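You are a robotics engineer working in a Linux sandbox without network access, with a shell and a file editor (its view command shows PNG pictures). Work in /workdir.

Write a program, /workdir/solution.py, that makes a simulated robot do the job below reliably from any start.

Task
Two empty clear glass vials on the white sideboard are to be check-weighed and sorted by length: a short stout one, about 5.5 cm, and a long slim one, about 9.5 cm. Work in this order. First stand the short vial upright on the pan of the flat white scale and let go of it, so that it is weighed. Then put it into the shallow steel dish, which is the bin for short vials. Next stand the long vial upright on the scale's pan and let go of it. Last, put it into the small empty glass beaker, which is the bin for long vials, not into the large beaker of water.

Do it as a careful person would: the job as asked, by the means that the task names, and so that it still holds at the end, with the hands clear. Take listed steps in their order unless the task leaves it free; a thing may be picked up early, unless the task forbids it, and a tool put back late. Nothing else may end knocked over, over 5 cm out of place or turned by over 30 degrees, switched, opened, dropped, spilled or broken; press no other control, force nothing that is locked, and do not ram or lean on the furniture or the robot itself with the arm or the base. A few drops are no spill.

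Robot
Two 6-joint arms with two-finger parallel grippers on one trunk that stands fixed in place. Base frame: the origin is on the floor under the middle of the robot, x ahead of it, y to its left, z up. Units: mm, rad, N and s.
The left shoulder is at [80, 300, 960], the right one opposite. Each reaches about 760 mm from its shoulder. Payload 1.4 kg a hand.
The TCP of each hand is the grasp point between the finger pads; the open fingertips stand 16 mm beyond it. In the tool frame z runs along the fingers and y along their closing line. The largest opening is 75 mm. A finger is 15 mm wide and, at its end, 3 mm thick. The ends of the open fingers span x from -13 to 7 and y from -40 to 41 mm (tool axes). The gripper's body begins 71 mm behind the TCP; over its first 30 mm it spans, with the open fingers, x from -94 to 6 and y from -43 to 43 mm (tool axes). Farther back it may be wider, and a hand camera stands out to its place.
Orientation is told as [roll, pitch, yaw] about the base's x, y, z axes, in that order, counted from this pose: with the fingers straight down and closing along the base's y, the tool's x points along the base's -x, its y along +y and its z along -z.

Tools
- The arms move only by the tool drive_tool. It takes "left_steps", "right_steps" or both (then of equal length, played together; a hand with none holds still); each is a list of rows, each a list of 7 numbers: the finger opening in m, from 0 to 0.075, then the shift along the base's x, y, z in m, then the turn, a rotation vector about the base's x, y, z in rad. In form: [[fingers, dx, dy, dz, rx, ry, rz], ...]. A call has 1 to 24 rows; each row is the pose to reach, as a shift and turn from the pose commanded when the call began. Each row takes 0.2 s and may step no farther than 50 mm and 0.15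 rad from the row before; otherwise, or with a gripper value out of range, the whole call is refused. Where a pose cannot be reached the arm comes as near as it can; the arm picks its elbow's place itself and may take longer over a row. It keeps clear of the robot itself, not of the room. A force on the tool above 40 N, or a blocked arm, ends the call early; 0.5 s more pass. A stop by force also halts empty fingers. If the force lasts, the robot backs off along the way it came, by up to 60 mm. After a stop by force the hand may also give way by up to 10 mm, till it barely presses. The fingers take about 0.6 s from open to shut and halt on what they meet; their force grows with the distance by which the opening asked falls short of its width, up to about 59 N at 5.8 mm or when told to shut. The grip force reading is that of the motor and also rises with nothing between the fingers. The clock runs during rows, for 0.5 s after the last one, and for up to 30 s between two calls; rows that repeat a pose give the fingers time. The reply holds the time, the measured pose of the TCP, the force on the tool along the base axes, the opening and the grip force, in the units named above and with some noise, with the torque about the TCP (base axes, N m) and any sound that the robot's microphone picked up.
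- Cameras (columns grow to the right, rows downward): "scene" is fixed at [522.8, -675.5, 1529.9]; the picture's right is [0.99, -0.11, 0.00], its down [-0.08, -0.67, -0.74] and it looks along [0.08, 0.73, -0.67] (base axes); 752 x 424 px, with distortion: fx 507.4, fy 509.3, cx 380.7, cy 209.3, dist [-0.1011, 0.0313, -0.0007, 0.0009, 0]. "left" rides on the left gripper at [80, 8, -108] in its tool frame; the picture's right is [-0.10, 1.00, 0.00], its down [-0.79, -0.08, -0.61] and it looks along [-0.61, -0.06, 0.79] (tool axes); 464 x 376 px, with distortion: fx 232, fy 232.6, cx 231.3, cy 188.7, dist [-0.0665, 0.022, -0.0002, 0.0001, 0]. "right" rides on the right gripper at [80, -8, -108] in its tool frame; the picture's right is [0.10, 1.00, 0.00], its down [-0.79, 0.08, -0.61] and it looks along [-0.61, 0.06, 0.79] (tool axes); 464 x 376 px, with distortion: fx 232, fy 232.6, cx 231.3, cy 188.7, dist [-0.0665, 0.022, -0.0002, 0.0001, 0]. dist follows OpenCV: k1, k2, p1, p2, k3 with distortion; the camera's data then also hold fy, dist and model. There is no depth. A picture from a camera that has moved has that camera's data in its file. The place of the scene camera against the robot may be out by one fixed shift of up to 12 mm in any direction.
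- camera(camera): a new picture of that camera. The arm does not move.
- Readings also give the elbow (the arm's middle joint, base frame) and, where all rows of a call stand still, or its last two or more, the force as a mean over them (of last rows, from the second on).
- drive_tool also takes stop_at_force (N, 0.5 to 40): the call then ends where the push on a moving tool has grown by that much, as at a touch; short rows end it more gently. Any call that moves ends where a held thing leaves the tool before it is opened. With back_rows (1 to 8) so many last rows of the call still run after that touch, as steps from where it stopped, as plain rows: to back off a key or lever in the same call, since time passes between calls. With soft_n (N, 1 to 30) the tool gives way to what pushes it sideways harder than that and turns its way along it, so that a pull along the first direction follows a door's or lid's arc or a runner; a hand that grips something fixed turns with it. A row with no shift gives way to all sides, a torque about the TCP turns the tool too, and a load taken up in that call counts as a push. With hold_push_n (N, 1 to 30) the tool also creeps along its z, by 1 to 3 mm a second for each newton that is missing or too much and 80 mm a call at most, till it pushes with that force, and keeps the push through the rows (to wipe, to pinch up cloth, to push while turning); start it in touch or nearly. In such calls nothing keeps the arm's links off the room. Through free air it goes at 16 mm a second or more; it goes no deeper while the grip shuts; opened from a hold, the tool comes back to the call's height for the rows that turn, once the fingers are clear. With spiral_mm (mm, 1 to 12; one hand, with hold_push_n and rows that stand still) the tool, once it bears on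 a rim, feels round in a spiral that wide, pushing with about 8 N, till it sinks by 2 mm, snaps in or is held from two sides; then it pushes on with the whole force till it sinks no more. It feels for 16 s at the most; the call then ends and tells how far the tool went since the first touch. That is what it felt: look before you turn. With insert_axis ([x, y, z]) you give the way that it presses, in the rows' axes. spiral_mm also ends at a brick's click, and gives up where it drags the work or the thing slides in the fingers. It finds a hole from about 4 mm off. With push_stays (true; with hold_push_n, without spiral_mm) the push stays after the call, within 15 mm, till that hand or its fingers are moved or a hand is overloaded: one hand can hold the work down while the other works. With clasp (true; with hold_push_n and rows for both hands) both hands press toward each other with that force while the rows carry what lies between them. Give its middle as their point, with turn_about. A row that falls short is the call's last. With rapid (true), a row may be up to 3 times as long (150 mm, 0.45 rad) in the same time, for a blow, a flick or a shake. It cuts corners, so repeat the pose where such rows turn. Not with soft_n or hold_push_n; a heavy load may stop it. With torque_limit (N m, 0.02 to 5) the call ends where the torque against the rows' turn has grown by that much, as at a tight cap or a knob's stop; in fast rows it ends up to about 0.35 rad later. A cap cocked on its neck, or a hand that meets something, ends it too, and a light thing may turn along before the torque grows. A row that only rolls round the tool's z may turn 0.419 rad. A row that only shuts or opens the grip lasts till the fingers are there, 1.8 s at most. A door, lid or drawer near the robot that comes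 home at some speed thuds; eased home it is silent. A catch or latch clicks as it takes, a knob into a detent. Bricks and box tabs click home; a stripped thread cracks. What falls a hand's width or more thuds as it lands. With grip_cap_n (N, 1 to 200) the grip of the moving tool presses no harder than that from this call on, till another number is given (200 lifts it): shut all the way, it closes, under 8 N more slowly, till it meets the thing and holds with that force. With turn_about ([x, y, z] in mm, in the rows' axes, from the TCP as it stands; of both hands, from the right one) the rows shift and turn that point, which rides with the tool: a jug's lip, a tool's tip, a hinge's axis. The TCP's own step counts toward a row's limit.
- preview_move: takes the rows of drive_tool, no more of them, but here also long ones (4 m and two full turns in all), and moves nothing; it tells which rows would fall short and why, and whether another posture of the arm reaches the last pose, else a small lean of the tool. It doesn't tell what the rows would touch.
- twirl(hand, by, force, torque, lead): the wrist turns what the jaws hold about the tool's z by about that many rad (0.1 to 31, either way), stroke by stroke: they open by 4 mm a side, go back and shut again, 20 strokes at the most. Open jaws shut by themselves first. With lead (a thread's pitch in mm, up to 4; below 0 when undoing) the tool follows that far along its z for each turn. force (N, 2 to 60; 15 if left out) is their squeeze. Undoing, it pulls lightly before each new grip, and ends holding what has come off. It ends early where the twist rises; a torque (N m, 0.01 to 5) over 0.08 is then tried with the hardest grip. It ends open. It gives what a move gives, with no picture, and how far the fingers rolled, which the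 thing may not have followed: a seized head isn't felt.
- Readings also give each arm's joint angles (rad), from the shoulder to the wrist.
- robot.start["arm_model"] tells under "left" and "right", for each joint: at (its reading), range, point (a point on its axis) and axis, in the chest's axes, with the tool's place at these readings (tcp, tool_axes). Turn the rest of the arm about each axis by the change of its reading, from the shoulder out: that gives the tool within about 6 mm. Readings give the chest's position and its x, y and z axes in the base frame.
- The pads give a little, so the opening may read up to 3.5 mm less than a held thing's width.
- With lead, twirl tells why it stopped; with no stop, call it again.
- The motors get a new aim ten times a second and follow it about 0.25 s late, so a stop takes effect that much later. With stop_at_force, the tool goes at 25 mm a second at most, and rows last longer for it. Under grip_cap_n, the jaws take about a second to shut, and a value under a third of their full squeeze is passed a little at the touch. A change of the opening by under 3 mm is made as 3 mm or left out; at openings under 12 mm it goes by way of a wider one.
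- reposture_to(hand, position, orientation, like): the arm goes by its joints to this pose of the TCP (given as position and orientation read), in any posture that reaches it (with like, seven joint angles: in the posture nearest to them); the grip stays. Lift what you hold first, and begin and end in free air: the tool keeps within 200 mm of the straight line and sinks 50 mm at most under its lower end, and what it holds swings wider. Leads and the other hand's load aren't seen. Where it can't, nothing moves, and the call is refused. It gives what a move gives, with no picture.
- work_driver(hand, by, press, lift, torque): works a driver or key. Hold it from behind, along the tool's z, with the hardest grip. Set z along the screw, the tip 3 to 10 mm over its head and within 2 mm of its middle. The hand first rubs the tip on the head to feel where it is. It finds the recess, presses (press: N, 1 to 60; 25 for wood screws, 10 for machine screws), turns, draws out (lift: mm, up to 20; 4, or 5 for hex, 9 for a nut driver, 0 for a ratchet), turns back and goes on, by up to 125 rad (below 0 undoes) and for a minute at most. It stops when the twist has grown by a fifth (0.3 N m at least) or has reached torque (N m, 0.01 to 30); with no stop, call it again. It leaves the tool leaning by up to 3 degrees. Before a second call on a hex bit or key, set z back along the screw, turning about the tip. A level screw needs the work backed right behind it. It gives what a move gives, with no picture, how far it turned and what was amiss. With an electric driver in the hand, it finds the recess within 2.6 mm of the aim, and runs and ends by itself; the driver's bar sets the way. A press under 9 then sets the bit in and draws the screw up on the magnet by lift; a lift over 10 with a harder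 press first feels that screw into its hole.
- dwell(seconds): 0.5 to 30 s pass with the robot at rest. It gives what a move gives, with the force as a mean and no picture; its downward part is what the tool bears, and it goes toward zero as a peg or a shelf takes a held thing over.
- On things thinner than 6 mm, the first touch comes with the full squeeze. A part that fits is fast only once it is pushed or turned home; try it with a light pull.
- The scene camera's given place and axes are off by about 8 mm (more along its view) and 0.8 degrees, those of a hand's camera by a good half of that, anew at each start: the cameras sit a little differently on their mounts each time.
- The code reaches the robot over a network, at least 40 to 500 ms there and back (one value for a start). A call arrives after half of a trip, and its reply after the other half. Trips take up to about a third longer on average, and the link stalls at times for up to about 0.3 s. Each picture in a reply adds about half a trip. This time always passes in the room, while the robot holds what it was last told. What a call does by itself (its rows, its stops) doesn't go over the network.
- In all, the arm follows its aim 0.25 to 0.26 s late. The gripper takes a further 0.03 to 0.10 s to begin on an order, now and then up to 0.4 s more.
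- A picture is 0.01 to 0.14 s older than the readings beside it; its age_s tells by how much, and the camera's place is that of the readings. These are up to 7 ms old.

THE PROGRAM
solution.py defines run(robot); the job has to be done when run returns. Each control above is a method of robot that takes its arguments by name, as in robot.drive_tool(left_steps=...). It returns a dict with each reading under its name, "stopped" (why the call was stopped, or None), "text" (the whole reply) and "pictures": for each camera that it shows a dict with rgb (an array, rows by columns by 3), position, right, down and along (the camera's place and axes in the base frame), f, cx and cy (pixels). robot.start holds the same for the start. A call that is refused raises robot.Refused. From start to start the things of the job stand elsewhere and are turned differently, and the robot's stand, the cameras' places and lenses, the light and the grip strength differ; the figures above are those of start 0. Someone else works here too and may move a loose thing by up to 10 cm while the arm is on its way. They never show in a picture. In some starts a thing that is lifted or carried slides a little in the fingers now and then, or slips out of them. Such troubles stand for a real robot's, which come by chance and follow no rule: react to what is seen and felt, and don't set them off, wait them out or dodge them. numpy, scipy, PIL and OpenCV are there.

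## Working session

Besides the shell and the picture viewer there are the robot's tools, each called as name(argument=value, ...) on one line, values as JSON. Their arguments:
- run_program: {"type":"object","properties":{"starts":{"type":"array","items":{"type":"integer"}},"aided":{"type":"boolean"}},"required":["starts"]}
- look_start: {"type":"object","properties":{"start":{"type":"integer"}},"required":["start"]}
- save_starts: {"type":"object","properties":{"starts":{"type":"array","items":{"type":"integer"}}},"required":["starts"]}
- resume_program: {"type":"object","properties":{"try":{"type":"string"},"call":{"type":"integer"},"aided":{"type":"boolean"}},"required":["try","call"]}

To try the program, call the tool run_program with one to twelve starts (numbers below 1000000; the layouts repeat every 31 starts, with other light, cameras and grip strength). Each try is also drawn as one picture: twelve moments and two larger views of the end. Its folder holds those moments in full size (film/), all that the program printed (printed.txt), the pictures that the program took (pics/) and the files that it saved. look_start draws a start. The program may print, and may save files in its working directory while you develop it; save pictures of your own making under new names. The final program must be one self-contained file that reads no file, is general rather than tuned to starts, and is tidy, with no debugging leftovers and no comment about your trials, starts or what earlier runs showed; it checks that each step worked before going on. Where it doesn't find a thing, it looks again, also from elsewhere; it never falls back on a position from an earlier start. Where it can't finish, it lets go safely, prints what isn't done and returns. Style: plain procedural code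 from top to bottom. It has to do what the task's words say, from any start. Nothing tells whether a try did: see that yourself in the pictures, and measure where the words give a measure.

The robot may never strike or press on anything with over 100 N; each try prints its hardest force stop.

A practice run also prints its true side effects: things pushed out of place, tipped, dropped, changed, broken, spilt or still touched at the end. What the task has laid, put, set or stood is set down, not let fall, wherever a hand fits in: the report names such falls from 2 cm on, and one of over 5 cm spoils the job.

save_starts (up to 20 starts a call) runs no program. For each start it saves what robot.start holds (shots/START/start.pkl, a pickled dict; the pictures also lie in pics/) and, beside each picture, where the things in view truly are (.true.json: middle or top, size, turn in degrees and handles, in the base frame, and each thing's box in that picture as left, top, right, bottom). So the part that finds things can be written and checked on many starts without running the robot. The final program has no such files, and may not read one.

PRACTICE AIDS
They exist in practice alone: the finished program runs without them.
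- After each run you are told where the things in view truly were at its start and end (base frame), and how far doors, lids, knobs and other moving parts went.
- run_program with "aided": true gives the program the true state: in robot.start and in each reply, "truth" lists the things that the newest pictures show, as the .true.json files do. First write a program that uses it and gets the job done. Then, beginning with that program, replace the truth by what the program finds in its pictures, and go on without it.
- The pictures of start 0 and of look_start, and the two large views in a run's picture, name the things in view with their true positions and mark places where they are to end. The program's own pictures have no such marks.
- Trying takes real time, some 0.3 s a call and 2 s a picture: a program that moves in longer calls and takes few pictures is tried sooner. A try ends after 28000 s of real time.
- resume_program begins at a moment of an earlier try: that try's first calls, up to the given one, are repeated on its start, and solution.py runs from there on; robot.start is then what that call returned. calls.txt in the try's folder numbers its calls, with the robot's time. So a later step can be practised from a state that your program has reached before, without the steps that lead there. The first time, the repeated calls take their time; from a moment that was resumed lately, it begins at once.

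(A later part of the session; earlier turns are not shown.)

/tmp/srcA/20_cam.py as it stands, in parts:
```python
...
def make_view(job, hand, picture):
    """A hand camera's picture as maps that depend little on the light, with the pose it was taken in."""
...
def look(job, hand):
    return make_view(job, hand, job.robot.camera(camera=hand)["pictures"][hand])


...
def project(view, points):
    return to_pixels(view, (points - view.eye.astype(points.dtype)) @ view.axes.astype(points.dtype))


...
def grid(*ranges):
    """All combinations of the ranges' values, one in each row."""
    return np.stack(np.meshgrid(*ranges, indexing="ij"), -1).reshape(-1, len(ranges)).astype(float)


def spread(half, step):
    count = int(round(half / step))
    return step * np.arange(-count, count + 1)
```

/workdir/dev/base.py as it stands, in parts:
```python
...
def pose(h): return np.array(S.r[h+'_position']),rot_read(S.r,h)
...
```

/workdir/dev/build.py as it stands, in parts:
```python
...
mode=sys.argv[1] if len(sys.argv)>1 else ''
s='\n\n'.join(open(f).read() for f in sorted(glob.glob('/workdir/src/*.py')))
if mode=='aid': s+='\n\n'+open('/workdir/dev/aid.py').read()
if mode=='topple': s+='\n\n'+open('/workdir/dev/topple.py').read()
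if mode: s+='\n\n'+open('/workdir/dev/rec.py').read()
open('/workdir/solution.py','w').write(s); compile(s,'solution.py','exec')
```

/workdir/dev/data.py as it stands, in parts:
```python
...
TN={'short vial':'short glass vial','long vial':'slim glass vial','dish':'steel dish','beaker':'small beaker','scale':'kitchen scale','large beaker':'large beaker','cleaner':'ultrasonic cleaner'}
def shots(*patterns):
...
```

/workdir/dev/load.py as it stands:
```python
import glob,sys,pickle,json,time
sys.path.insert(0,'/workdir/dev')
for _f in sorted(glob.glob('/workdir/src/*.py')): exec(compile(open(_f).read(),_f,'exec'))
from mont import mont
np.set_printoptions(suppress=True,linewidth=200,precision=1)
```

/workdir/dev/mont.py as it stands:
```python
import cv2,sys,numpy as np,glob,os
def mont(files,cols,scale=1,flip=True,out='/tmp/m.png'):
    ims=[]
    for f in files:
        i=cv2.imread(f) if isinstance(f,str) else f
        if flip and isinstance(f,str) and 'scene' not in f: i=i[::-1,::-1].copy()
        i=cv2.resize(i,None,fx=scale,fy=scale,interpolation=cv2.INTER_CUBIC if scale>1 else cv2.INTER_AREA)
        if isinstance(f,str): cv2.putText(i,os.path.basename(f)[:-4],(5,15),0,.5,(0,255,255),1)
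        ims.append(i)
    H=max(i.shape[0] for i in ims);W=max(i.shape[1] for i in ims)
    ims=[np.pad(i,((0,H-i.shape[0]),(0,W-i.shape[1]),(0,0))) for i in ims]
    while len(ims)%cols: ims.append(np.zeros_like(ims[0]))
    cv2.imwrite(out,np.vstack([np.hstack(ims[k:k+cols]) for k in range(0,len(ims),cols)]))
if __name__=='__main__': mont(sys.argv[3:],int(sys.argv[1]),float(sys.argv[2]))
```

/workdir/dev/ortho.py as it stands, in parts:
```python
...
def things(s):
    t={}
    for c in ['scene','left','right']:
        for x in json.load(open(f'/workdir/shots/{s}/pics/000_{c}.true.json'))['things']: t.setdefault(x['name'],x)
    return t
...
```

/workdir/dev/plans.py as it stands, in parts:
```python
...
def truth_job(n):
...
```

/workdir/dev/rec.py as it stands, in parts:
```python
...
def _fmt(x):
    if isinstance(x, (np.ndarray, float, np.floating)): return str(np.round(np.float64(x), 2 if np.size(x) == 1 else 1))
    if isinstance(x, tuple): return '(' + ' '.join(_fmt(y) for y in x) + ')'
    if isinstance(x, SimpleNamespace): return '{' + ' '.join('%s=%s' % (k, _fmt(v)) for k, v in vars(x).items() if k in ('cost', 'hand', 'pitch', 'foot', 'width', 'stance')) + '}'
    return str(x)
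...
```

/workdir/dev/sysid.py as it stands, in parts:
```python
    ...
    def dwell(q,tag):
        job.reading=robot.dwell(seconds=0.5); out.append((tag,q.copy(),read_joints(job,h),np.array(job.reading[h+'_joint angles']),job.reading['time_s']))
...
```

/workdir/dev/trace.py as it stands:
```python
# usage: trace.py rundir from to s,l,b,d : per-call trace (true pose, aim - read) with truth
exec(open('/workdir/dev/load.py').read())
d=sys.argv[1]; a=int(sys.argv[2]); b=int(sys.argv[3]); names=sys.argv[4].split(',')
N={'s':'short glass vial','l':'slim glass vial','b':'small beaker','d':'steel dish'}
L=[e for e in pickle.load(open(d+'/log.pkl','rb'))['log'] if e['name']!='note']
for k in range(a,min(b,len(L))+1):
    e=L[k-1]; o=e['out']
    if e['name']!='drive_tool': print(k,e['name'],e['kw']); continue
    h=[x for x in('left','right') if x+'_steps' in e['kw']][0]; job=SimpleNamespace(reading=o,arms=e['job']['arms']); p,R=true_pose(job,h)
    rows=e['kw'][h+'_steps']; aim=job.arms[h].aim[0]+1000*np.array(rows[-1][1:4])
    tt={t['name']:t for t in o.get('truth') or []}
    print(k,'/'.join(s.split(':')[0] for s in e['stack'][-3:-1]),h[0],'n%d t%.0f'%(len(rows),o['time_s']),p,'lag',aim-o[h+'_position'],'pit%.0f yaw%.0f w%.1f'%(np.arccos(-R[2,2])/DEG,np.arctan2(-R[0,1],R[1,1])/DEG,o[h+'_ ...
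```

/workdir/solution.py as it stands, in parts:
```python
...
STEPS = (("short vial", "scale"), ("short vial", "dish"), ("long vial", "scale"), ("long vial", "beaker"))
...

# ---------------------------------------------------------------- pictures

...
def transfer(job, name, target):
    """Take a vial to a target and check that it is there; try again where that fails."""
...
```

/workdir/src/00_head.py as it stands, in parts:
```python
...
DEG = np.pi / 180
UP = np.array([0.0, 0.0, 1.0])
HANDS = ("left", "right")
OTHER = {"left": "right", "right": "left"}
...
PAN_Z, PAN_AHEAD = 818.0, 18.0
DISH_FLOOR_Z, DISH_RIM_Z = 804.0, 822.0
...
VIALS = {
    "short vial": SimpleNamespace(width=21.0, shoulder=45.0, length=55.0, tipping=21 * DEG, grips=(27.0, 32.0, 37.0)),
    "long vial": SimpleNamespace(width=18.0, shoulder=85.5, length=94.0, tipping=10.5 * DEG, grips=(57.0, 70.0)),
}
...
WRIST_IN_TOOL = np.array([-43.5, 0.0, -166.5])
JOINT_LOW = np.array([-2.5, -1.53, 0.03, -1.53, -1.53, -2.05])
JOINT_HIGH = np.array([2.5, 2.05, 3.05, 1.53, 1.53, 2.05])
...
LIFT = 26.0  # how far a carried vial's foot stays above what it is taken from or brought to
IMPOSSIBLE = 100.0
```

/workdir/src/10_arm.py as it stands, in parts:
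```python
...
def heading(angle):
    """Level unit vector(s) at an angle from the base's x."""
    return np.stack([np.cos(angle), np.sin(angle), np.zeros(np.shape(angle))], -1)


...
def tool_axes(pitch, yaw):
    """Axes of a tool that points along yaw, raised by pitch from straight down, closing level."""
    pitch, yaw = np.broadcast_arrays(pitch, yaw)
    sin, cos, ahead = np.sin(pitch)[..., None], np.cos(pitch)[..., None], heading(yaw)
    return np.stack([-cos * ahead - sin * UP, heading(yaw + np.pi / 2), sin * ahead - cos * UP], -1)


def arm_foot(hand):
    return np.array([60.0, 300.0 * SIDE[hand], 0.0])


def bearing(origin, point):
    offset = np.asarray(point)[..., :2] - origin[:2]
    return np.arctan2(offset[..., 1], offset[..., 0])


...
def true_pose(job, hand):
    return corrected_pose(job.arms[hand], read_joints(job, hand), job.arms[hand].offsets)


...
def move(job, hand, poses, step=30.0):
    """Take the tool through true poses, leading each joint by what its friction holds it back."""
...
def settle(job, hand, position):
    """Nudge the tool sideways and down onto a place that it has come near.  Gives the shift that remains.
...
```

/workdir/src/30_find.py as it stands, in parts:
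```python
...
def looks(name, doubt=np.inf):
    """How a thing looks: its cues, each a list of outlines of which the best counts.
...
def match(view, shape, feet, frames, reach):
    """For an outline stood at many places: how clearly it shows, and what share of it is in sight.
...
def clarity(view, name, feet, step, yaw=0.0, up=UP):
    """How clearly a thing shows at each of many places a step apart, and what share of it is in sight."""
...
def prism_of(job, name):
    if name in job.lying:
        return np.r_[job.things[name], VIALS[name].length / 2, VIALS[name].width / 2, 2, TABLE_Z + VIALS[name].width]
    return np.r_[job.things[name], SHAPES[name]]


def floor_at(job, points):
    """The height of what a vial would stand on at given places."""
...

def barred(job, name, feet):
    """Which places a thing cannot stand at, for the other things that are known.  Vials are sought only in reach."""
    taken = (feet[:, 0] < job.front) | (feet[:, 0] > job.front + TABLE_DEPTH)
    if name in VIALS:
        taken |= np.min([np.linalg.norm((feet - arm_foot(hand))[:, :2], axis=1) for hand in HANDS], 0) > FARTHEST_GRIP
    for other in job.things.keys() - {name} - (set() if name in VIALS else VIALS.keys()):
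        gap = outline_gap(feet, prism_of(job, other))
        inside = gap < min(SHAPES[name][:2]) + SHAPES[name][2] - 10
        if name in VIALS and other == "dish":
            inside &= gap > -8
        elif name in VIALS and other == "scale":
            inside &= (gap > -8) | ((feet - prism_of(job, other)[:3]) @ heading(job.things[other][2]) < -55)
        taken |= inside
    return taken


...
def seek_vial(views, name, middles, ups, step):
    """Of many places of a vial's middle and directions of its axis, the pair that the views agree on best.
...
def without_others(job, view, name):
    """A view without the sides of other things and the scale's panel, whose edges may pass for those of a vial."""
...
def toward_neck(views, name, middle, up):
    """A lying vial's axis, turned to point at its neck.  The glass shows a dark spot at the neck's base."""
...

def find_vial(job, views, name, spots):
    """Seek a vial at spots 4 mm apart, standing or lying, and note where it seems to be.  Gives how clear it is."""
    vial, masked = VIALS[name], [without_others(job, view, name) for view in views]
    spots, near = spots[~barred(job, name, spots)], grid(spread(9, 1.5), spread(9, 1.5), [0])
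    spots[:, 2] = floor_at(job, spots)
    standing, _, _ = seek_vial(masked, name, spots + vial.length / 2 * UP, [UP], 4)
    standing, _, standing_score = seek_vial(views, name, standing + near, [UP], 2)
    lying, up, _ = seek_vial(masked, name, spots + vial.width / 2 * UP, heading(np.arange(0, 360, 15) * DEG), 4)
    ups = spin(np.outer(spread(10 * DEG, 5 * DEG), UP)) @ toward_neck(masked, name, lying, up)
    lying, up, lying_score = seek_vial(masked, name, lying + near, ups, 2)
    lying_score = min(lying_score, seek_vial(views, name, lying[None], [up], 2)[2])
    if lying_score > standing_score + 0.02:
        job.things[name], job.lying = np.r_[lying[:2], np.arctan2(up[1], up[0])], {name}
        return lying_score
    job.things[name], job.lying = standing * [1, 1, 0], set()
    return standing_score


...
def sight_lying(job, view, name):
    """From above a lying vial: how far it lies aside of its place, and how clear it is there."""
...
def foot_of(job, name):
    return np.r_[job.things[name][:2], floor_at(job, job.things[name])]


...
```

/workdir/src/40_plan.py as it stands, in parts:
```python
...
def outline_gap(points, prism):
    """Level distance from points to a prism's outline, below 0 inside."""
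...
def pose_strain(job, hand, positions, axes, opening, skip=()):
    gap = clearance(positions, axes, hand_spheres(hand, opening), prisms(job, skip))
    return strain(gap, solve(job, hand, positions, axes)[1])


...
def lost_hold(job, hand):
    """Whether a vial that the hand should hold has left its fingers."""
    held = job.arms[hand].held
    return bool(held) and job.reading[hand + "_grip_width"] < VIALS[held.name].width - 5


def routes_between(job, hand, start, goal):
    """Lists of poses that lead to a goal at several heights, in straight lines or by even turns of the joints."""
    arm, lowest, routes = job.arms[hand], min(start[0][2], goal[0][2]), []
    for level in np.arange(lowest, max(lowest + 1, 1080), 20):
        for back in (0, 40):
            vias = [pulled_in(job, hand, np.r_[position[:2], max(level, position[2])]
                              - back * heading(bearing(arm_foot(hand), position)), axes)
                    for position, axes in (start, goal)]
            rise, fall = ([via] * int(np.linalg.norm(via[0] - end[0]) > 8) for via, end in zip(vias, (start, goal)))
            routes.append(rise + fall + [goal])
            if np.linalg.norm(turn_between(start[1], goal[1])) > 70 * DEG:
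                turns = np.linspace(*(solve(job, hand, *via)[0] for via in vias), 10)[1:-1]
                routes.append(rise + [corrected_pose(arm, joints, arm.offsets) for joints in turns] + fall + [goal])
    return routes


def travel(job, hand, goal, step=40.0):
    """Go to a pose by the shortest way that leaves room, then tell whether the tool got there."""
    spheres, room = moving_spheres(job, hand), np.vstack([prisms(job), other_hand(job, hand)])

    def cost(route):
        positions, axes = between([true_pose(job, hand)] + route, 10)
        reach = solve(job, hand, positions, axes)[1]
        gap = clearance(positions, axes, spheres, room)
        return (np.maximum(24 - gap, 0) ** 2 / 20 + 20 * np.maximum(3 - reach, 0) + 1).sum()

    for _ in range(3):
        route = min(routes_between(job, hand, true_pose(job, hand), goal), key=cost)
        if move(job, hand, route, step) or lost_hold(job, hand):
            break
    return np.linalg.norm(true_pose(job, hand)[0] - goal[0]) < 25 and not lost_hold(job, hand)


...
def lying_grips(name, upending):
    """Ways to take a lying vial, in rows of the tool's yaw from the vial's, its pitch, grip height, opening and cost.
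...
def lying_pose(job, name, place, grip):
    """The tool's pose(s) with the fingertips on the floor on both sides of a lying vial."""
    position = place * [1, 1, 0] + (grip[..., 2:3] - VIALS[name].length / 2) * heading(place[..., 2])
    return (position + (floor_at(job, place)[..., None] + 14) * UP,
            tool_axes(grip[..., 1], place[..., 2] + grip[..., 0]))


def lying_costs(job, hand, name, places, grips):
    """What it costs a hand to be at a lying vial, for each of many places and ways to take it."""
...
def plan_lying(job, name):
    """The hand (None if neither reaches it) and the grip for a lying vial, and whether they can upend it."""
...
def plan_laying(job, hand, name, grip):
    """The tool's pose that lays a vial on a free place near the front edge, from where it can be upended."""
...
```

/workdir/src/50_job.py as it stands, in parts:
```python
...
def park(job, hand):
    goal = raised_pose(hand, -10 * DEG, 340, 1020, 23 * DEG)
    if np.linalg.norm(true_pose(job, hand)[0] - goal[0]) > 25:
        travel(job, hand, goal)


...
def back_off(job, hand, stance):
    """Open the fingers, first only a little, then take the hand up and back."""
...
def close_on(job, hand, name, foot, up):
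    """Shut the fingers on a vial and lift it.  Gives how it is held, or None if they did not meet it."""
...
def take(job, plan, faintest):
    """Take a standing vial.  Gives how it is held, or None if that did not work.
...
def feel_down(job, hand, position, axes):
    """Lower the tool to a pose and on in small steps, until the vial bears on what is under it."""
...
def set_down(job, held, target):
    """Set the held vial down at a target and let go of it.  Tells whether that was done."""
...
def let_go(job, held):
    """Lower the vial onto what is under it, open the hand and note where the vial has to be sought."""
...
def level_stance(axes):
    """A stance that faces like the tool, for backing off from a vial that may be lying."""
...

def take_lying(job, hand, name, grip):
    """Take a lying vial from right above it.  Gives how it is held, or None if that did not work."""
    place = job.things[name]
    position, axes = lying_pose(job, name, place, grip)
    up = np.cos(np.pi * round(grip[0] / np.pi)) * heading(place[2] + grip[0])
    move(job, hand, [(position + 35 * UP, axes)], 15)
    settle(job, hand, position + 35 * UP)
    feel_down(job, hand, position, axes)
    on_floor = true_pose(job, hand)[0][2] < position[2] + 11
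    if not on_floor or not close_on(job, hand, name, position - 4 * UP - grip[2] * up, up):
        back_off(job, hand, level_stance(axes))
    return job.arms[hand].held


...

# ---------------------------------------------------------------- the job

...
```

```bash
cd /workdir; mkdir -p dev/old8 && cp src/*.py dev/old8/ && python3 - <<'E'
def sub(f,a,b):
    s=open(f).read(); assert s.count(a)==1,(f,a,s.count(a)); open(f,'w').write(s.replace(a,b))
P='src/40_plan.py'; J='src/50_job.py'; F='src/30_find.py'; A='src/10_arm.py'; H='src/00_head.py'
sub(P,'''        for back in (0, 40):
''','''        for backs in ((0, 0), (40, 40), (-50, 0))[:3 if arm.held else 2]:
''')
sub(P,'''                    for position, axes in (start, goal)]
''','''                    for (position, axes), back in zip((start, goal), backs)]
''')
sub(P,'''    """Go to a pose by the shortest way that leaves room, then tell whether the tool got there."""
''','''    """Go to a pose by the shortest way that leaves room, then tell whether the tool got there.

    A vial is kept away from the sideboard's front edge.
    """
''')
sub(P,'''        return (np.maximum(24 - gap, 0) ** 2 / 20 + 20 * np.maximum(3 - reach, 0) + 1).sum()
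''','''        brink = np.maximum(job.front + 75 - positions[:, 0], 0) * bool(job.arms[hand].held)
        return (np.maximum(24 - gap, 0) ** 2 / 20 + 20 * np.maximum(3 - reach, 0) + (brink / 30) ** 2 + 1).sum()
''')
s=open(P).read()
s+='''

def free_drags(job, name):
    """The shifts by which a lying vial can be dragged without nearing another thing, the panel or the front edge."""
    vial, place = VIALS[name], job.things[name]
    shifts = np.vstack([length * heading(np.arange(0, 360, 15) * DEG) for length in (35, 70, 110)])
    body = place * [1, 1, 0] + np.linspace(-0.5, 0.5, 5)[:, None] * vial.length * heading(place[2])
    swept = body + np.linspace(0, 1, 7)[:, None, None] * shifts[:, None, None]
    free = swept[:, -1, :, 0].min(1) > job.front + 40
    for other in job.things.keys() - {name}:
        gaps = outline_gap(swept, prism_of(job, other))
        if other == "scale" and floor_at(job, place) == PAN_Z:
            free &= ~on_panel(job, swept[:, 1:, 2]).any(1)
        elif other == "dish" and floor_at(job, place) == DISH_FLOOR_Z:
            free &= gaps.max((1, 2)) < -vial.width / 2
        else:
            free &= (gaps > np.minimum(gaps[:, :1] - 2, vial.width / 2 + 5)).all((1, 2))
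    return shifts[free]


def plan_dragging(job, name):
    """The hand, its pose on top of a lying vial, and the shift that drags the vial to where it is easier to take."""
    vial, place, shifts = VIALS[name], job.things[name], np.vstack([np.zeros(3), free_drags(job, name)])
    grips = lying_grips(name, False)
    taking = np.min([lying_costs(job, hand, name, place + shifts, grips).min(1) for hand in HANDS], 0)
    useful = taking < 0.8 * taking[0]
    shifts, taking = shifts[useful], taking[useful] / 4 + np.linalg.norm(shifts[useful], axis=1) / 25
    shares, pitches, veers = grid([0.2, 0.35, 0.5, 0.65, 0.8], np.arange(20, 65, 4) * DEG, spread(45 * DEG, 15 * DEG)).T
    tops = (foot_of(job, name) + vial.width * UP
            + (shares[:, None] * vial.shoulder - vial.length / 2) * heading(place[2]))
    best = SimpleNamespace(hand=None, cost=np.inf)
    for hand in HANDS:
        axes = tool_axes(pitches, bearing(arm_foot(hand), place) + veers)
        positions = tops - axes @ FINGERTIP
        for shift, cost in zip(shifts, taking):
            pressing = np.max([pose_strain(job, hand, positions + part, axes, 3, [name])
                               for part in (50 * UP, 0, shift / 2, shift)], 0)
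            costs = np.where(pressing < IMPOSSIBLE, cost + pressing + (6 * (shares - 0.5)) ** 2, np.inf)
            if costs.min() < best.cost:
                best = SimpleNamespace(hand=hand, cost=costs.min(), position=positions[costs.argmin()],
                                       axes=axes[costs.argmin()], shift=shift)
    return best
'''
open(P,'w').write(s)
sub(H,'''JOINT_LOW =''','''FINGERTIP = np.array([7.0, 0.0, 13.0])  # the lower edge of the shut fingers' ends, in the tool's axes
JOINT_LOW =''')
sub(F,'''            inside &= (gap > -8) | ((feet - prism_of(job, other)[:3]) @ heading(job.things[other][2]) < -55)
''','''            inside &= (gap > -8) | on_panel(job, feet)
''')
sub(F,'''def barred(job, name, feet):''','''def on_panel(job, points):
    """Which places lie on or just beside the part of the scale that holds its display and button."""
    scale = prism_of(job, "scale")
    return (outline_gap(points, scale) < 15) & ((points - scale[:3]) @ heading(scale[2]) < -55)


def barred(job, name, feet):''')
s=open(J).read(); a=s.index('def take_lying'); b=s.index('# ---------------------------------------------------------------- the job')
s=s[:a]+'''def come_over(job, hand, name, position, axes):
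    """Hold the tool above its pose at a lying vial and fix the vial's place from there.

    Gives the view, or None where the vial does not show.
    """
    park(job, OTHER[hand])
    if not travel(job, hand, (position + 60 * UP, axes), 25):
        return None
    view = look(job, hand)
    aside, score = sight_lying(job, view, name)
    if score > looks(name).sure:
        job.things[name] = job.things[name] + aside
    return view if score > 0.12 else None


def come_down(job, hand, position, axes):
    """Lower the fingertips onto what is at a pose.  Tells whether nothing higher was in their way."""
    move(job, hand, [(position + 35 * UP, axes)], 15)
    settle(job, hand, position + 35 * UP)
    feel_down(job, hand, position, axes)
    return true_pose(job, hand)[0][2] < position[2] + 11


def drag(job, name):
    """Press the fingertips on a lying vial and drag it to where it can be taken.  Tells whether there is a way to."""
    plan, place = plan_dragging(job, name), job.things[name]
    if plan.hand is None:
        return False
    hand, axes = plan.hand, plan.axes
    job.arms[hand].opening = 3
    if come_over(job, hand, name, plan.position, axes):
        come_down(job, hand, plan.position + job.things[name] - place, axes)
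        pressed = true_pose(job, hand)[0] - 9 * UP
        move(job, hand, [(pressed, axes), (pressed + plan.shift, axes)], 10)
        move(job, hand, [(pressed + plan.shift + 60 * UP, axes)], 15)
        job.things[name] = job.things[name] + plan.shift
    return True


def stand_up(job, name, doubt=True):
    """Stand a lying vial on the scale or, if no hand can upend it there, bring it to where one can.

    Which end is its neck shows well only from right above.  Tells whether a hand can reach the vial at all.
    """
    hand, grip, upending = plan_lying(job, name)
    if hand is None:
        return drag(job, name)
    job.arms[hand].opening = grip[3]
    view = come_over(job, hand, name, *lying_pose(job, name, job.things[name], grip))
    if not view:
        return True
    position, axes = lying_pose(job, name, job.things[name], grip)
    up = np.cos(np.pi * round(grip[0] / np.pi)) * heading(job.things[name][2] + grip[0])
    if upending and doubt and toward_neck([view], name, np.r_[job.things[name][:2], position[2] - 4], up) @ up < 0:
        job.things[name] = job.things[name] + [0, 0, np.pi]
        return stand_up(job, name, doubt=False)
    held = come_down(job, hand, position, axes) and close_on(job, hand, name, position - 4 * UP - grip[2] * up, up)
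    if not held:
        back_off(job, hand, level_stance(axes))
    elif upending and not lost_hold(job, hand) and set_down(job, held, "scale"):
        park(job, hand)
    else:
        if not upending and not lost_hold(job, hand):
            position, axes = plan_laying(job, hand, name, np.r_[np.pi * round(grip[0] / np.pi), grip[1:]])
            travel(job, hand, (position + LIFT * UP, axes), 20)
        let_go(job, held)
    return True


'''+s[b:]
open(J,'w').write(s)
E
cat > dev/dragcover.py <<'E'
# for the lying places without a grip (cover.py -> /tmp/fails.pkl): is a drag planned, and can the vial be taken afterwards?
import sys; __name__='x'
exec(open('/workdir/dev/plans.py').read())
fails=pickle.load(open('/tmp/fails.pkl','rb')); stat={}; t0=time.time()
for n,key,p,yaw,tight in fails[::2]:
    job=truth_job(n); name={'s':'short vial','l':'long vial'}[key[0]]
    if key[0]=='l': job.things['short vial']=job.things['dish']*[1,1,0]
    job.things[name]=np.r_[p,yaw]; job.lying={name}; res='no'
    for k in range(3):
        plan=plan_dragging(job,name)
        if plan.hand is None: break
        job.things[name]=job.things[name]+plan.shift
        if plan_lying(job,name)[0]: res='ok%d'%(k+1); break
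    S=stat.setdefault(key+(' tight' if tight else ' far'),{}); S[res]=S.get(res,0)+1
    if res=='no': print(n,key,p.round(),round(yaw/DEG)%180,k,'r%.0f'%min(np.linalg.norm(p-arm_foot(h)[:2]) for h in HANDS),'floor',floor_at(job,np.r_[p,0]),len(free_drags(job,name)))
for k in sorted(stat): print(k,stat[k])
print((time.time()-t0)/len(fails[::2]))
E
timeout 570 python3 dev/dragcover.py
```

```text
0 l>beaker [ 816. -250.] 137 0 r757 floor 800.0 30
1 l>beaker [ 824. -123.] 31 0 r784 floor 800.0 22
5 l>beaker [ 798. -212.] 169 0 r744 floor 800.0 34
6 l>beaker [ 792. -145.] 19 0 r748 floor 800.0 41
6 l>beaker [ 789. -148.] 161 0 r744 floor 800.0 28
10 l>beaker [ 710. -275.] 66 0 r651 floor 800.0 29
18 l>beaker [ 800. -255.] 164 0 r742 floor 800.0 29
21 l>beaker [ 758. -198.] 42 0 r705 floor 800.0 37
l>beaker far {'no': 7, 'ok1': 5}
l>beaker tight {'no': 1, 'ok1': 6}
l>scale far {'ok1': 5}
l>scale tight {'ok1': 1}
s>dish far {'ok1': 4, 'ok2': 1}
s>dish tight {'ok1': 9}
s>scale far {'ok1': 12}
s>scale tight {'ok1': 2}
5.168366337722203
```

```bash
cd /workdir; cat > dev/resume.py <<'E'
# usage: resume.py 020_start64:64:0 ... -> solution.py that goes on from these camera calls (picked by the robot's time)
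import sys,glob,pickle,base64
from types import SimpleNamespace
snaps={}
for a in sys.argv[1:]:
    run,k,step=a.split(':'); k=int(k); P=pickle.load(open('/workdir/runs/%s/log.pkl'%run,'rb')); L=[e for e in P['log'] if e['name']!='note']
    e=L[k-1]; assert e['name']=='camera',[(i+1,x['name']) for i,x in enumerate(L) if x['name']=='camera' and abs(i-k)<8]
    r={a:b for a,b in [x for x in L[:k] if x['name']!='camera'][-1]['out'].items() if a not in('pictures','truth')}
    snaps[(tuple(r['left_position'])+tuple(r['right_position']))]=(e['job'],r,int(step))
s='\n\n'.join(open(f).read() for f in sorted(glob.glob('/workdir/src/*.py')))
s+='''

import base64,pickle
def run(robot):
    snaps=pickle.loads(base64.b64decode(%r))
    here=robot.dwell(seconds=0.5); now=np.r_[here['left_position'],here['right_position']]
    snap,r,step=snaps[min(snaps,key=lambda k:abs(now-k).max())]
    job=SimpleNamespace(robot=robot,reading=here,missed=[],onward={},**snap)
    name,target=STEPS[step]
    print('result',transfer(job,name,target))
_EXTRA=['plan_lying','plan_dragging','drag','come_down','sight_lying']
'''%base64.b64encode(pickle.dumps(snaps))
s+='\n\n'+open('/workdir/dev/rec.py').read().replace("('cost', 'hand',","('shift', 'cost', 'hand',")
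open('/workdir/solution.py','w').write(s); compile(s,'solution.py','exec')
E
python3 dev/resume.py 020_start64:64:0 020_start57:165:1; sed -n 62,66p runs/020_start64/calls.txt | cut -c1-100
```

```text
62 135.4 s camera
63 136.9 s drive_tool
64 137.1 s camera
65 142.8 s drive_tool
```

resume_program(try="020_start64", call=64, aided=true)

```text
start 64: the program ran to its end; ended at 350 s after 82 calls; force stops 0; side effects: none; picture: runs/022_start64/film.png
truly, at the start (base frame, mm): short glass vial middle [650.0, 92.0, 827.0], turned -12.0 degrees; kitchen scale pan top [648.0, -20.0, 818.0], turned -90.0 degrees; return dish top [616.0, 253.0, 804.0], turned 83.0 degrees; slim glass vial middle [513.0, -245.0, 847.0], turned -162.0 degrees; small beaker middle [613.0, -157.0, 836.0], turned 65.0 degrees; steel dish middle [616.0, 253.0, 811.0], turned 83.0 degrees; kitchen scale tare button middle [544.0, -75.0, 819.0], slid to -0.0 (shut 0.0, open 2.0); citrus stock bottle middle [680.0, -340.0, 862.0], turned -90.0 degrees; stock bottle cap middle [680.0, -340.0, 918.0], turned -90.0 degrees; cleaner lid middle [646.0, 450.0, 918.0], turned to -0.0 degrees (shut 0.0, open 105.0); ultrasonic cleaner middle [650.0, 450.0, 857.0], turned -90.0 degrees; amber stock bottle middle [680.0, -440.0, 862.0], turned -90.0 degrees; stock bottle cap middle [680.0, -440.0, 918.0], turned -90.0 degrees; kitchen scale middle [630.0, -20.0, 809.0], turned -90.0 degrees; large beaker middle [600.0, 640.0, 862.0], turned -90.0 degrees; top sideboard drawer middle [612.0, 50.0, 630.0], slid to 0.0 (shut 0.0, open 308.0)
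truly, at the end (base frame, mm): short glass vial middle [638.0, 82.0, 822.0], turned 13.0 degrees; kitchen scale pan top [648.0, -20.0, 818.0], turned -90.0 degrees; return dish top [616.0, 253.0, 804.0], turned 83.0 degrees; slim glass vial middle [513.0, -245.0, 847.0], turned -162.0 degrees; small beaker middle [613.0, -157.0, 836.0], turned 65.0 degrees; cleaner lid middle [646.0, 450.0, 918.0], turned to -0.0 degrees (shut 0.0, open 105.0); stock bottle cap middle [680.0, -340.0, 918.0], turned -90.0 degrees; stock bottle cap middle [680.0, -440.0, 918.0], turned -90.0 degrees; ultrasonic cleaner middle [650.0, 450.0, 857.0], turned -90.0 degrees; steel dish middle [616.0, 253.0, 811.0], turned 83.0 degrees; citrus stock bottle middle [680.0, -340.0, 862.0], turned -90.0 degrees; amber stock bottle middle [680.0, -440.0, 862.0], turned -90.0 degrees; kitchen scale tare button middle [544.0, -75.0, 819.0], slid to -0.0 (shut 0.0, open 2.0)
truly, parts that move: kitchen scale tare button slides from 0 (shut) to 2 (open) mm: -0 at the start, -0 to -0 on the way, -0 at the end; cleaner lid turns from 0 (shut) to 105 (open) degrees: -0 at the start, -0 to -0 on the way, -0 at the end; top sideboard drawer slides from 0 (shut) to 308 (open) mm: 0 at the start, 0 to 0 on the way, 0 at the end; cleaner start button slides from 0 (shut) to 2 (open) mm: -0 at the start, -0 to -0 on the way, -0 at the end
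result False
```

resume_program(try="020_start57", call=165, aided=true)

```text
start 57: the program ran to its end; ended at 500 s after 92 calls; force stops 0; side effects: none; picture: runs/023_start57/film.png
truly, at the start (base frame, mm): short glass vial middle [535.0, 40.0, 827.0], turned 59.0 degrees; kitchen scale pan top [698.0, -70.0, 818.0], turned -90.0 degrees; return dish top [706.0, 138.0, 804.0], turned 99.0 degrees; slim glass vial middle [546.0, -61.0, 847.0], turned 86.0 degrees; small beaker middle [626.0, -288.0, 836.0], turned 110.0 degrees; kitchen scale tare button middle [594.0, -125.0, 819.0], slid to -0.0 (shut 0.0, open 2.0); cleaner lid middle [696.0, 400.0, 918.0], turned to -0.0 degrees (shut 0.0, open 105.0); ultrasonic cleaner middle [700.0, 400.0, 857.0], turned -90.0 degrees; stock bottle cap middle [730.0, -390.0, 918.0], turned -90.0 degrees; citrus stock bottle middle [730.0, -390.0, 862.0], turned -90.0 degrees; steel dish middle [706.0, 138.0, 811.0], turned 99.0 degrees; kitchen scale middle [680.0, -70.0, 809.0], turned -90.0 degrees; stock bottle cap middle [730.0, -490.0, 918.0], turned -90.0 degrees; amber stock bottle middle [730.0, -490.0, 862.0], turned -90.0 degrees; large beaker middle [650.0, 590.0, 862.0], turned -90.0 degrees
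truly, at the end (base frame, mm): short glass vial middle [706.0, 41.0, 811.0], turned -168.0 degrees; kitchen scale pan top [698.0, -70.0, 818.0], turned -90.0 degrees; return dish top [706.0, 139.0, 804.0], turned 98.0 degrees; slim glass vial middle [546.0, -61.0, 847.0], turned 86.0 degrees; small beaker middle [626.0, -288.0, 836.0], turned 110.0 degrees; cleaner lid middle [696.0, 400.0, 918.0], turned to -0.0 degrees (shut 0.0, open 105.0); ultrasonic cleaner middle [700.0, 400.0, 857.0], turned -90.0 degrees; stock bottle cap middle [730.0, -390.0, 918.0], turned -90.0 degrees; kitchen scale tare button middle [594.0, -125.0, 819.0], slid to -0.0 (shut 0.0, open 2.0); stock bottle cap middle [730.0, -490.0, 918.0], turned -90.0 degrees; citrus stock bottle middle [730.0, -390.0, 862.0], turned -90.0 degrees; amber stock bottle middle [730.0, -490.0, 862.0], turned -90.0 degrees; steel dish middle [706.0, 139.0, 811.0], turned 98.0 degrees
truly, parts that move: kitchen scale tare button slides from 0 (shut) to 2 (open) mm: -0 at the start, -0 to -0 on the way, -0 at the end; cleaner lid turns from 0 (shut) to 105 (open) degrees: -0 at the start, -0 to -0 on the way, -0 at the end; top sideboard drawer slides from 0 (shut) to 308 (open) mm: 0 at the start, 0 to 0 on the way, 0 at the end; cleaner start button slides from 0 (shut) to 2 (open) mm: -0 at the start, -0 to -0 on the way, -0 at the end
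result False
```

```bash
cd /workdir && cat > dev/nt.py <<'E'
# usage: nt.py RUN REGEX : notes with call numbers
import sys,re,pickle
from types import SimpleNamespace
P=pickle.load(open('/workdir/runs/%s/log.pkl'%sys.argv[1],'rb')); k=0
for e in P['log']:
    if e['name']!='note': k+=1
    elif re.match(sys.argv[2],e['fn']): print(k,e['text'].replace(' vial','')[:130],[(n[0],v.round(1).tolist()) for n,v in e['job']['things'].items() if n in('short vial','long vial') and e['fn']=='find_vial' and n in e['args']] or '', 'L' if e['fn']=='find_vial' and e['job']['lying'] else '')
E
for r in 022_start64 023_start57; do python3 dev/nt.py $r 'find_vial|plan_ly|plan_drag|drag|sight|examine|come|take'; done
```

```text
33 find_vial short -> 0.04  [('s', [635.3, -672.0, 0.0])] 
37 find_vial short -> 0.07  [('s', [622.3, -674.5, -2.3])] L
52 find_vial short -> 0.04 8s [('s', [630.3, -654.5, 0.0])] 
57 find_vial short -> 0.05  [('s', [538.3, -693.5, 0.0])] 
61 find_vial short -> 0.1  [('s', [759.3, -676.5, 0.1])] L
62 find_vial short -> 0.03 8s [('s', [698.3, -649.0, 0.0])] 
67 find_vial short -> 0.03  [('s', [623.8, -670.5, 0.0])] 
71 find_vial short -> 0.08  [('s', [662.3, -665.0, 0.0])] 
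72 find_vial short -> 0.03 7s [('s', [575.8, -780.5, 0.0])] 
77 find_vial short -> 0.07  [('s', [513.8, -687.5, -2.3])] L
81 find_vial short -> 0.08  [('s', [634.3, -724.5, 2.1])] L
82 find_vial short -> 0.04 6s [('s', [541.8, -662.0, -1.8])] L
82 examine left short -> False 42s  
47 find_vial short -> 0.11  [('s', [691.0, 39.5, 0.0])] 
51 find_vial short -> 0.1  [('s', [696.5, 37.5, 0.0])] 
66 find_vial short -> 0.14 8s [('s', [754.5, 291.0, 0.0])] 
70 find_vial short -> 0.01  [('s', [845.5, 202.5, 0.0])] 
74 find_vial short -> 0.08  [('s', [853.0, 263.0, 0.0])] L
75 find_vial short -> 0.05 7s [('s', [836.5, 305.0, 0.1])] L
79 find_vial short -> 0.04  [('s', [855.5, 210.5, 0.0])] 
83 find_vial short -> 0.19  [('s', [711.5, 212.5, 0.0])] 
87 find_vial short -> 0.06  [('s', [766.5, 295.5, 0.0])] 
91 find_vial short -> 0.08  [('s', [727.5, 194.0, 2.2])] L
92 find_vial short -> 0.05 7s [('s', [836.5, 305.0, 0.1])] L
92 examine left short -> False 31s  
```

```bash
cd /workdir && cat dev/show.py | head -30; python3 dev/show.py 2 1.6 023_start57:45,47,49,51
```

```text
# usage: show.py COLS SCALE rundir:k ...   (k = call index as in trace.py)
import pickle,sys,cv2
sys.path.insert(0,'/workdir/dev')
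from mont import mont
ims=[];C={}
for a in sys.argv[3:]:
    d,ks=a.split(':')
    if d not in C: C={d:[e for e in pickle.load(open('/workdir/runs/'+d+'/log.pkl','rb'))['log'] if e['name']!='note']}
    for k in ks.split(','):
        e=C[d][int(k)-1]; c=e['kw']['camera']; i=e['out']['pictures'][c]['rgb'][...,::-1]
        i=(i[::-1,::-1] if c!='scene' else i).copy(); cv2.putText(i,d.split('start')[1]+':'+k+c[0],(5,15),0,.5,(0,255,255),1); ims.append(i)
mont(ims,int(sys.argv[1]),float(sys.argv[2]))
```

View /tmp/m.png

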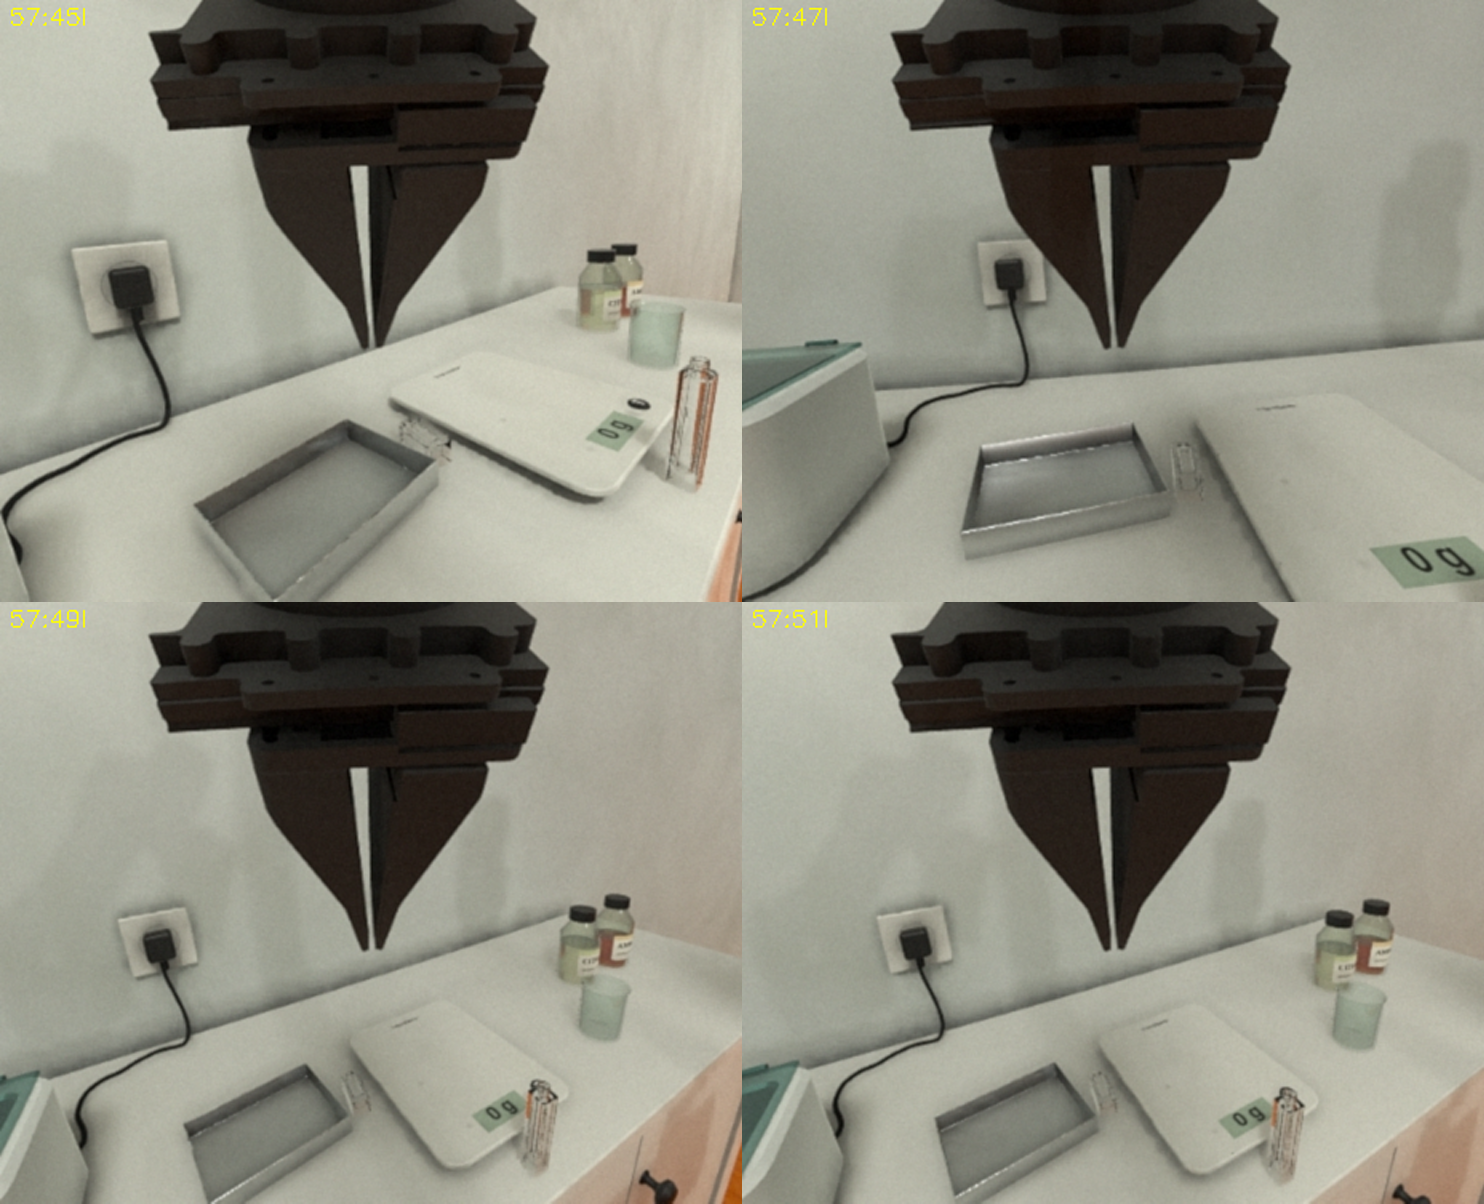

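```bash
cd /workdir && cat > /tmp/e.py <<'E'
exec(open('/workdir/dev/load.py').read())
np.set_printoptions(precision=2)
def views_of(run,ks):
    P=pickle.load(open('/workdir/runs/%s/log.pkl'%run,'rb')); L=[e for e in P['log'] if e['name']!='note']; out=[]
    for k in ks:
        e=L[k-1]; r=[x for x in L[:k] if x['name']!='camera'][-1]['out']; job=SimpleNamespace(reading=r,**e['job']); h=e['kw']['camera']
        out.append(make_view(job,h,e['out']['pictures'][h]))
    return job,out
if __name__=='__main__':
  job,V=views_of('023_start57',[45,47,49,51]); name='short vial'; mid=np.array([706,41,810.5]); near=grid(spread(9,1.5),spread(9,1.5),[0])
  ups=heading(np.r_[spread(15,5),180+spread(15,5)]*DEG+12*DEG); ims=[]
  for v in V:
    m=without_others(job,v,name)
    for w in (v,m):
        p,u,s=seek_vial([w],name,mid+near,ups,2); c,seen=clarity(w,name,(p-27.5*u)[None],2,up=u); print(p,u,'%.2f'%s,c,seen,end=' | ')
    print('dist %.0f'%np.linalg.norm(v.eye-mid))
    im=v.picture['rgb'][...,::-1].copy(); im[m.free<.5]//=2; c=project(v,mid).astype(int); ims.append(im[c[1]-40:c[1]+40,c[0]-40:c[0]+40][::-1,::-1])
  mont(ims,4,4)
E
python3 /tmp/e.py
```

```text
Traceback (most recent call last):
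  File "/tmp/e.py", line 1, in <module>
    exec(open('/workdir/dev/load.py').read())
    ~~~~^^^^^^^^^^^^^^^^^^^^^^^^^^^^^^^^^^^^^
  File "<string>", line 3, in <module>
  File "/workdir/src/00_head.py", line 12, in <module>
    from scipy import ndimage
  File "/workdir/dev/nt.py", line 4, in <module>
    P=pickle.load(open('/workdir/runs/%s/log.pkl'%sys.argv[1],'rb')); k=0
                                                  ~~~~~~~~^^^
IndexError: list index out of range
```

View /tmp/m.png

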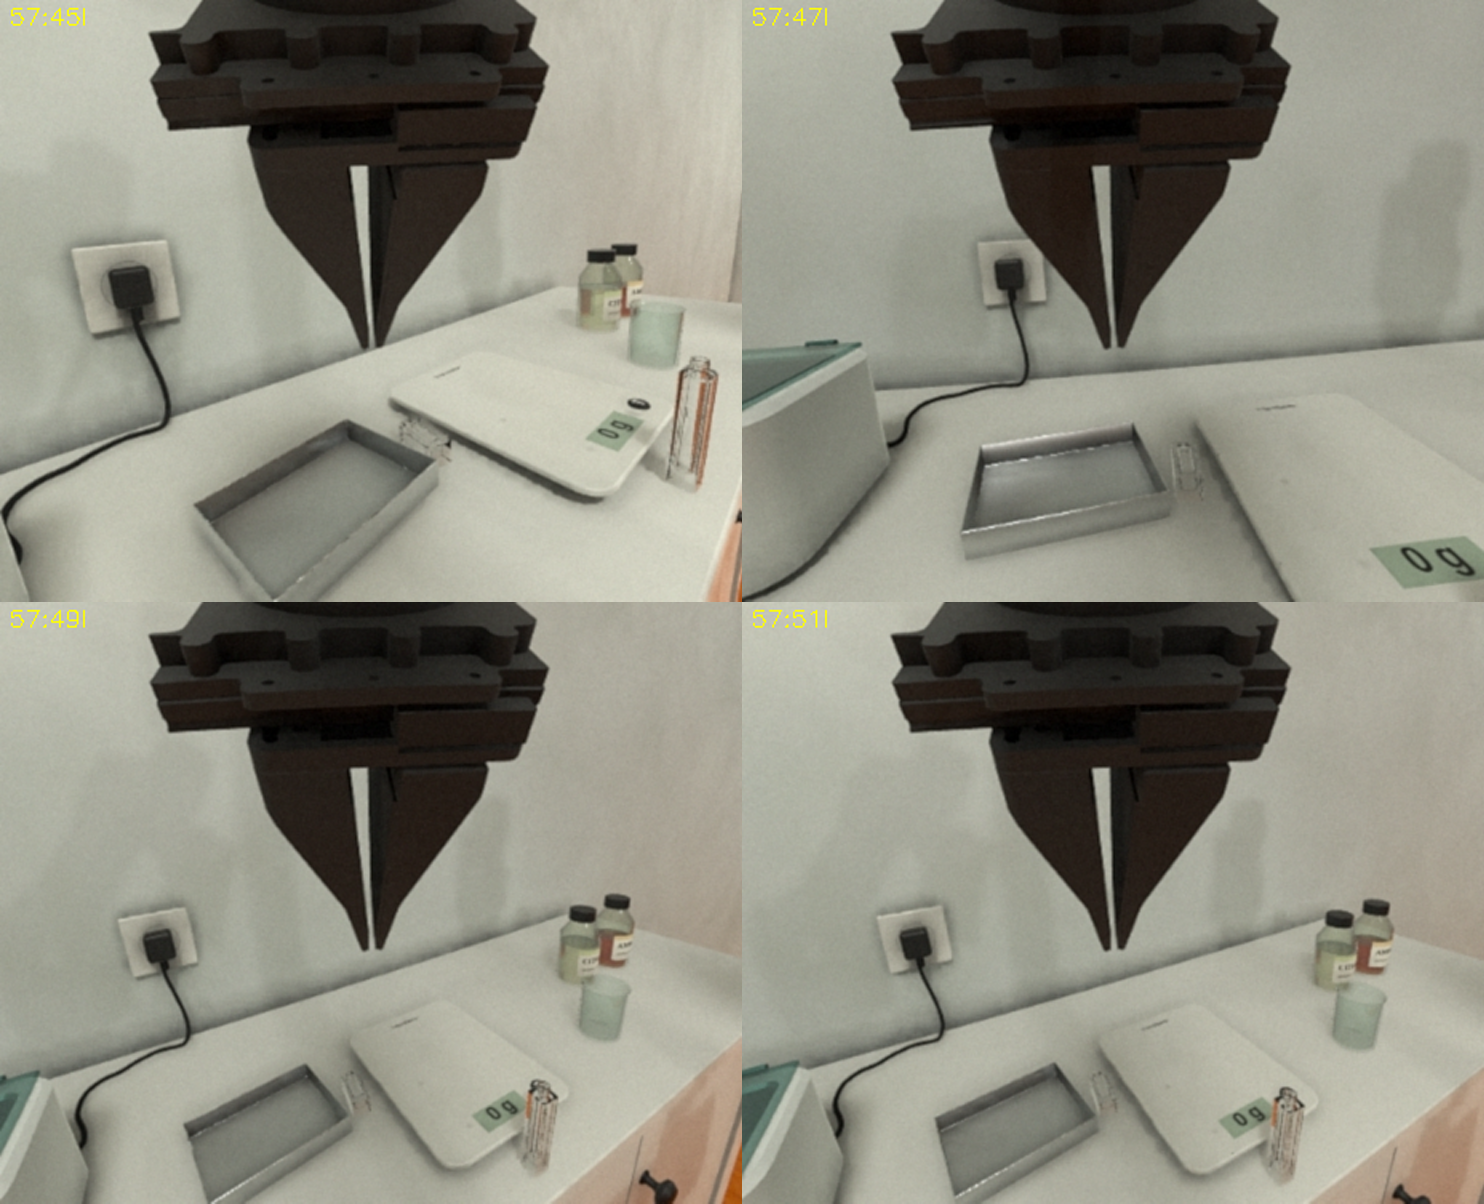

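```bash
cd /workdir && mv dev/nt.py dev/says.py && rm -rf dev/__pycache__/nt* && python3 /tmp/e.py
```

```text
[709.   33.5 810.5] [-1.    0.05  0.  ] 0.22 [0.22] [1.] | [704.5  42.5 810.5] [1.   0.03 0.  ] 0.19 [0.07] [0.13] | dist 339
[704.5  38.  810.5] [-1.    0.05  0.  ] 0.12 [0.12] [1.] | [701.5  38.  810.5] [-1.    0.05  0.  ] 0.27 [0.17] [0.48] | dist 331
[707.5  39.5 810.5] [-1.    0.05  0.  ] 0.16 [0.16] [1.] | [709.   36.5 810.5] [-1.    0.05  0.  ] 0.32 [0.17] [0.34] | dist 460
[710.5  36.5 810.5] [-1.    0.05  0.  ] 0.15 [0.15] [1.] | [710.5  32.  810.5] [-1.    0.05  0.  ] 0.33 [0.17] [0.32] | dist 464
```

```bash
cd /workdir && cat > dev/exams2.py <<'E'
# scores of the standing / lying hypotheses in all two-view examinations -> /tmp/hyp_N.pkl
import sys
exec(open('/workdir/dev/data.py').read())
out=[];prev=None; keep=seek_vial; got=[]
def seek_vial(*a): r=keep(*a); got.append(r); return r
for s in shots(*sys.argv[2:]):
    if 'examine' in s.fns and 'look_down_on' in s.fns:
        n=[x for x in s.notes if x['fn']=='find_vial']
        if n and prev is not None:
            name=n[0]['args'][-1]; t=s.T[TN[name]]; job=s.job; last=job.things[name]*[1,1,0]; got.clear()
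            try: find_vial(job,[make_view(p.job,p.hand,p.picture) for p in (prev,s)],name,last+grid(spread(120,4),spread(120,4),[0]))
            except ValueError: prev=s; continue
            true=np.array(t['centre'],float)
            out.append(dict(tag='%s:%d'%(s.run,s.k),name=name,tilt=t['tilt'],z=true[2],inside=abs(last-true)[:2].max()<120,st=got[1][2],lm=got[3][2],lr=got[4][2],ds=np.linalg.norm((got[1][0]-true)[:2]),dl=np.linalg.norm((got[3][0]-true)[:2])))
    prev=s
pickle.dump(out,open('/tmp/hyp_%s.pkl'%sys.argv[1],'wb')); print(len(out))
E
(timeout 570 python3 dev/exams2.py a '014*' '015*' '016*' '018*' & timeout 570 python3 dev/exams2.py b '019*' '020*' '021*' ; wait)
```

```text
112
106
```

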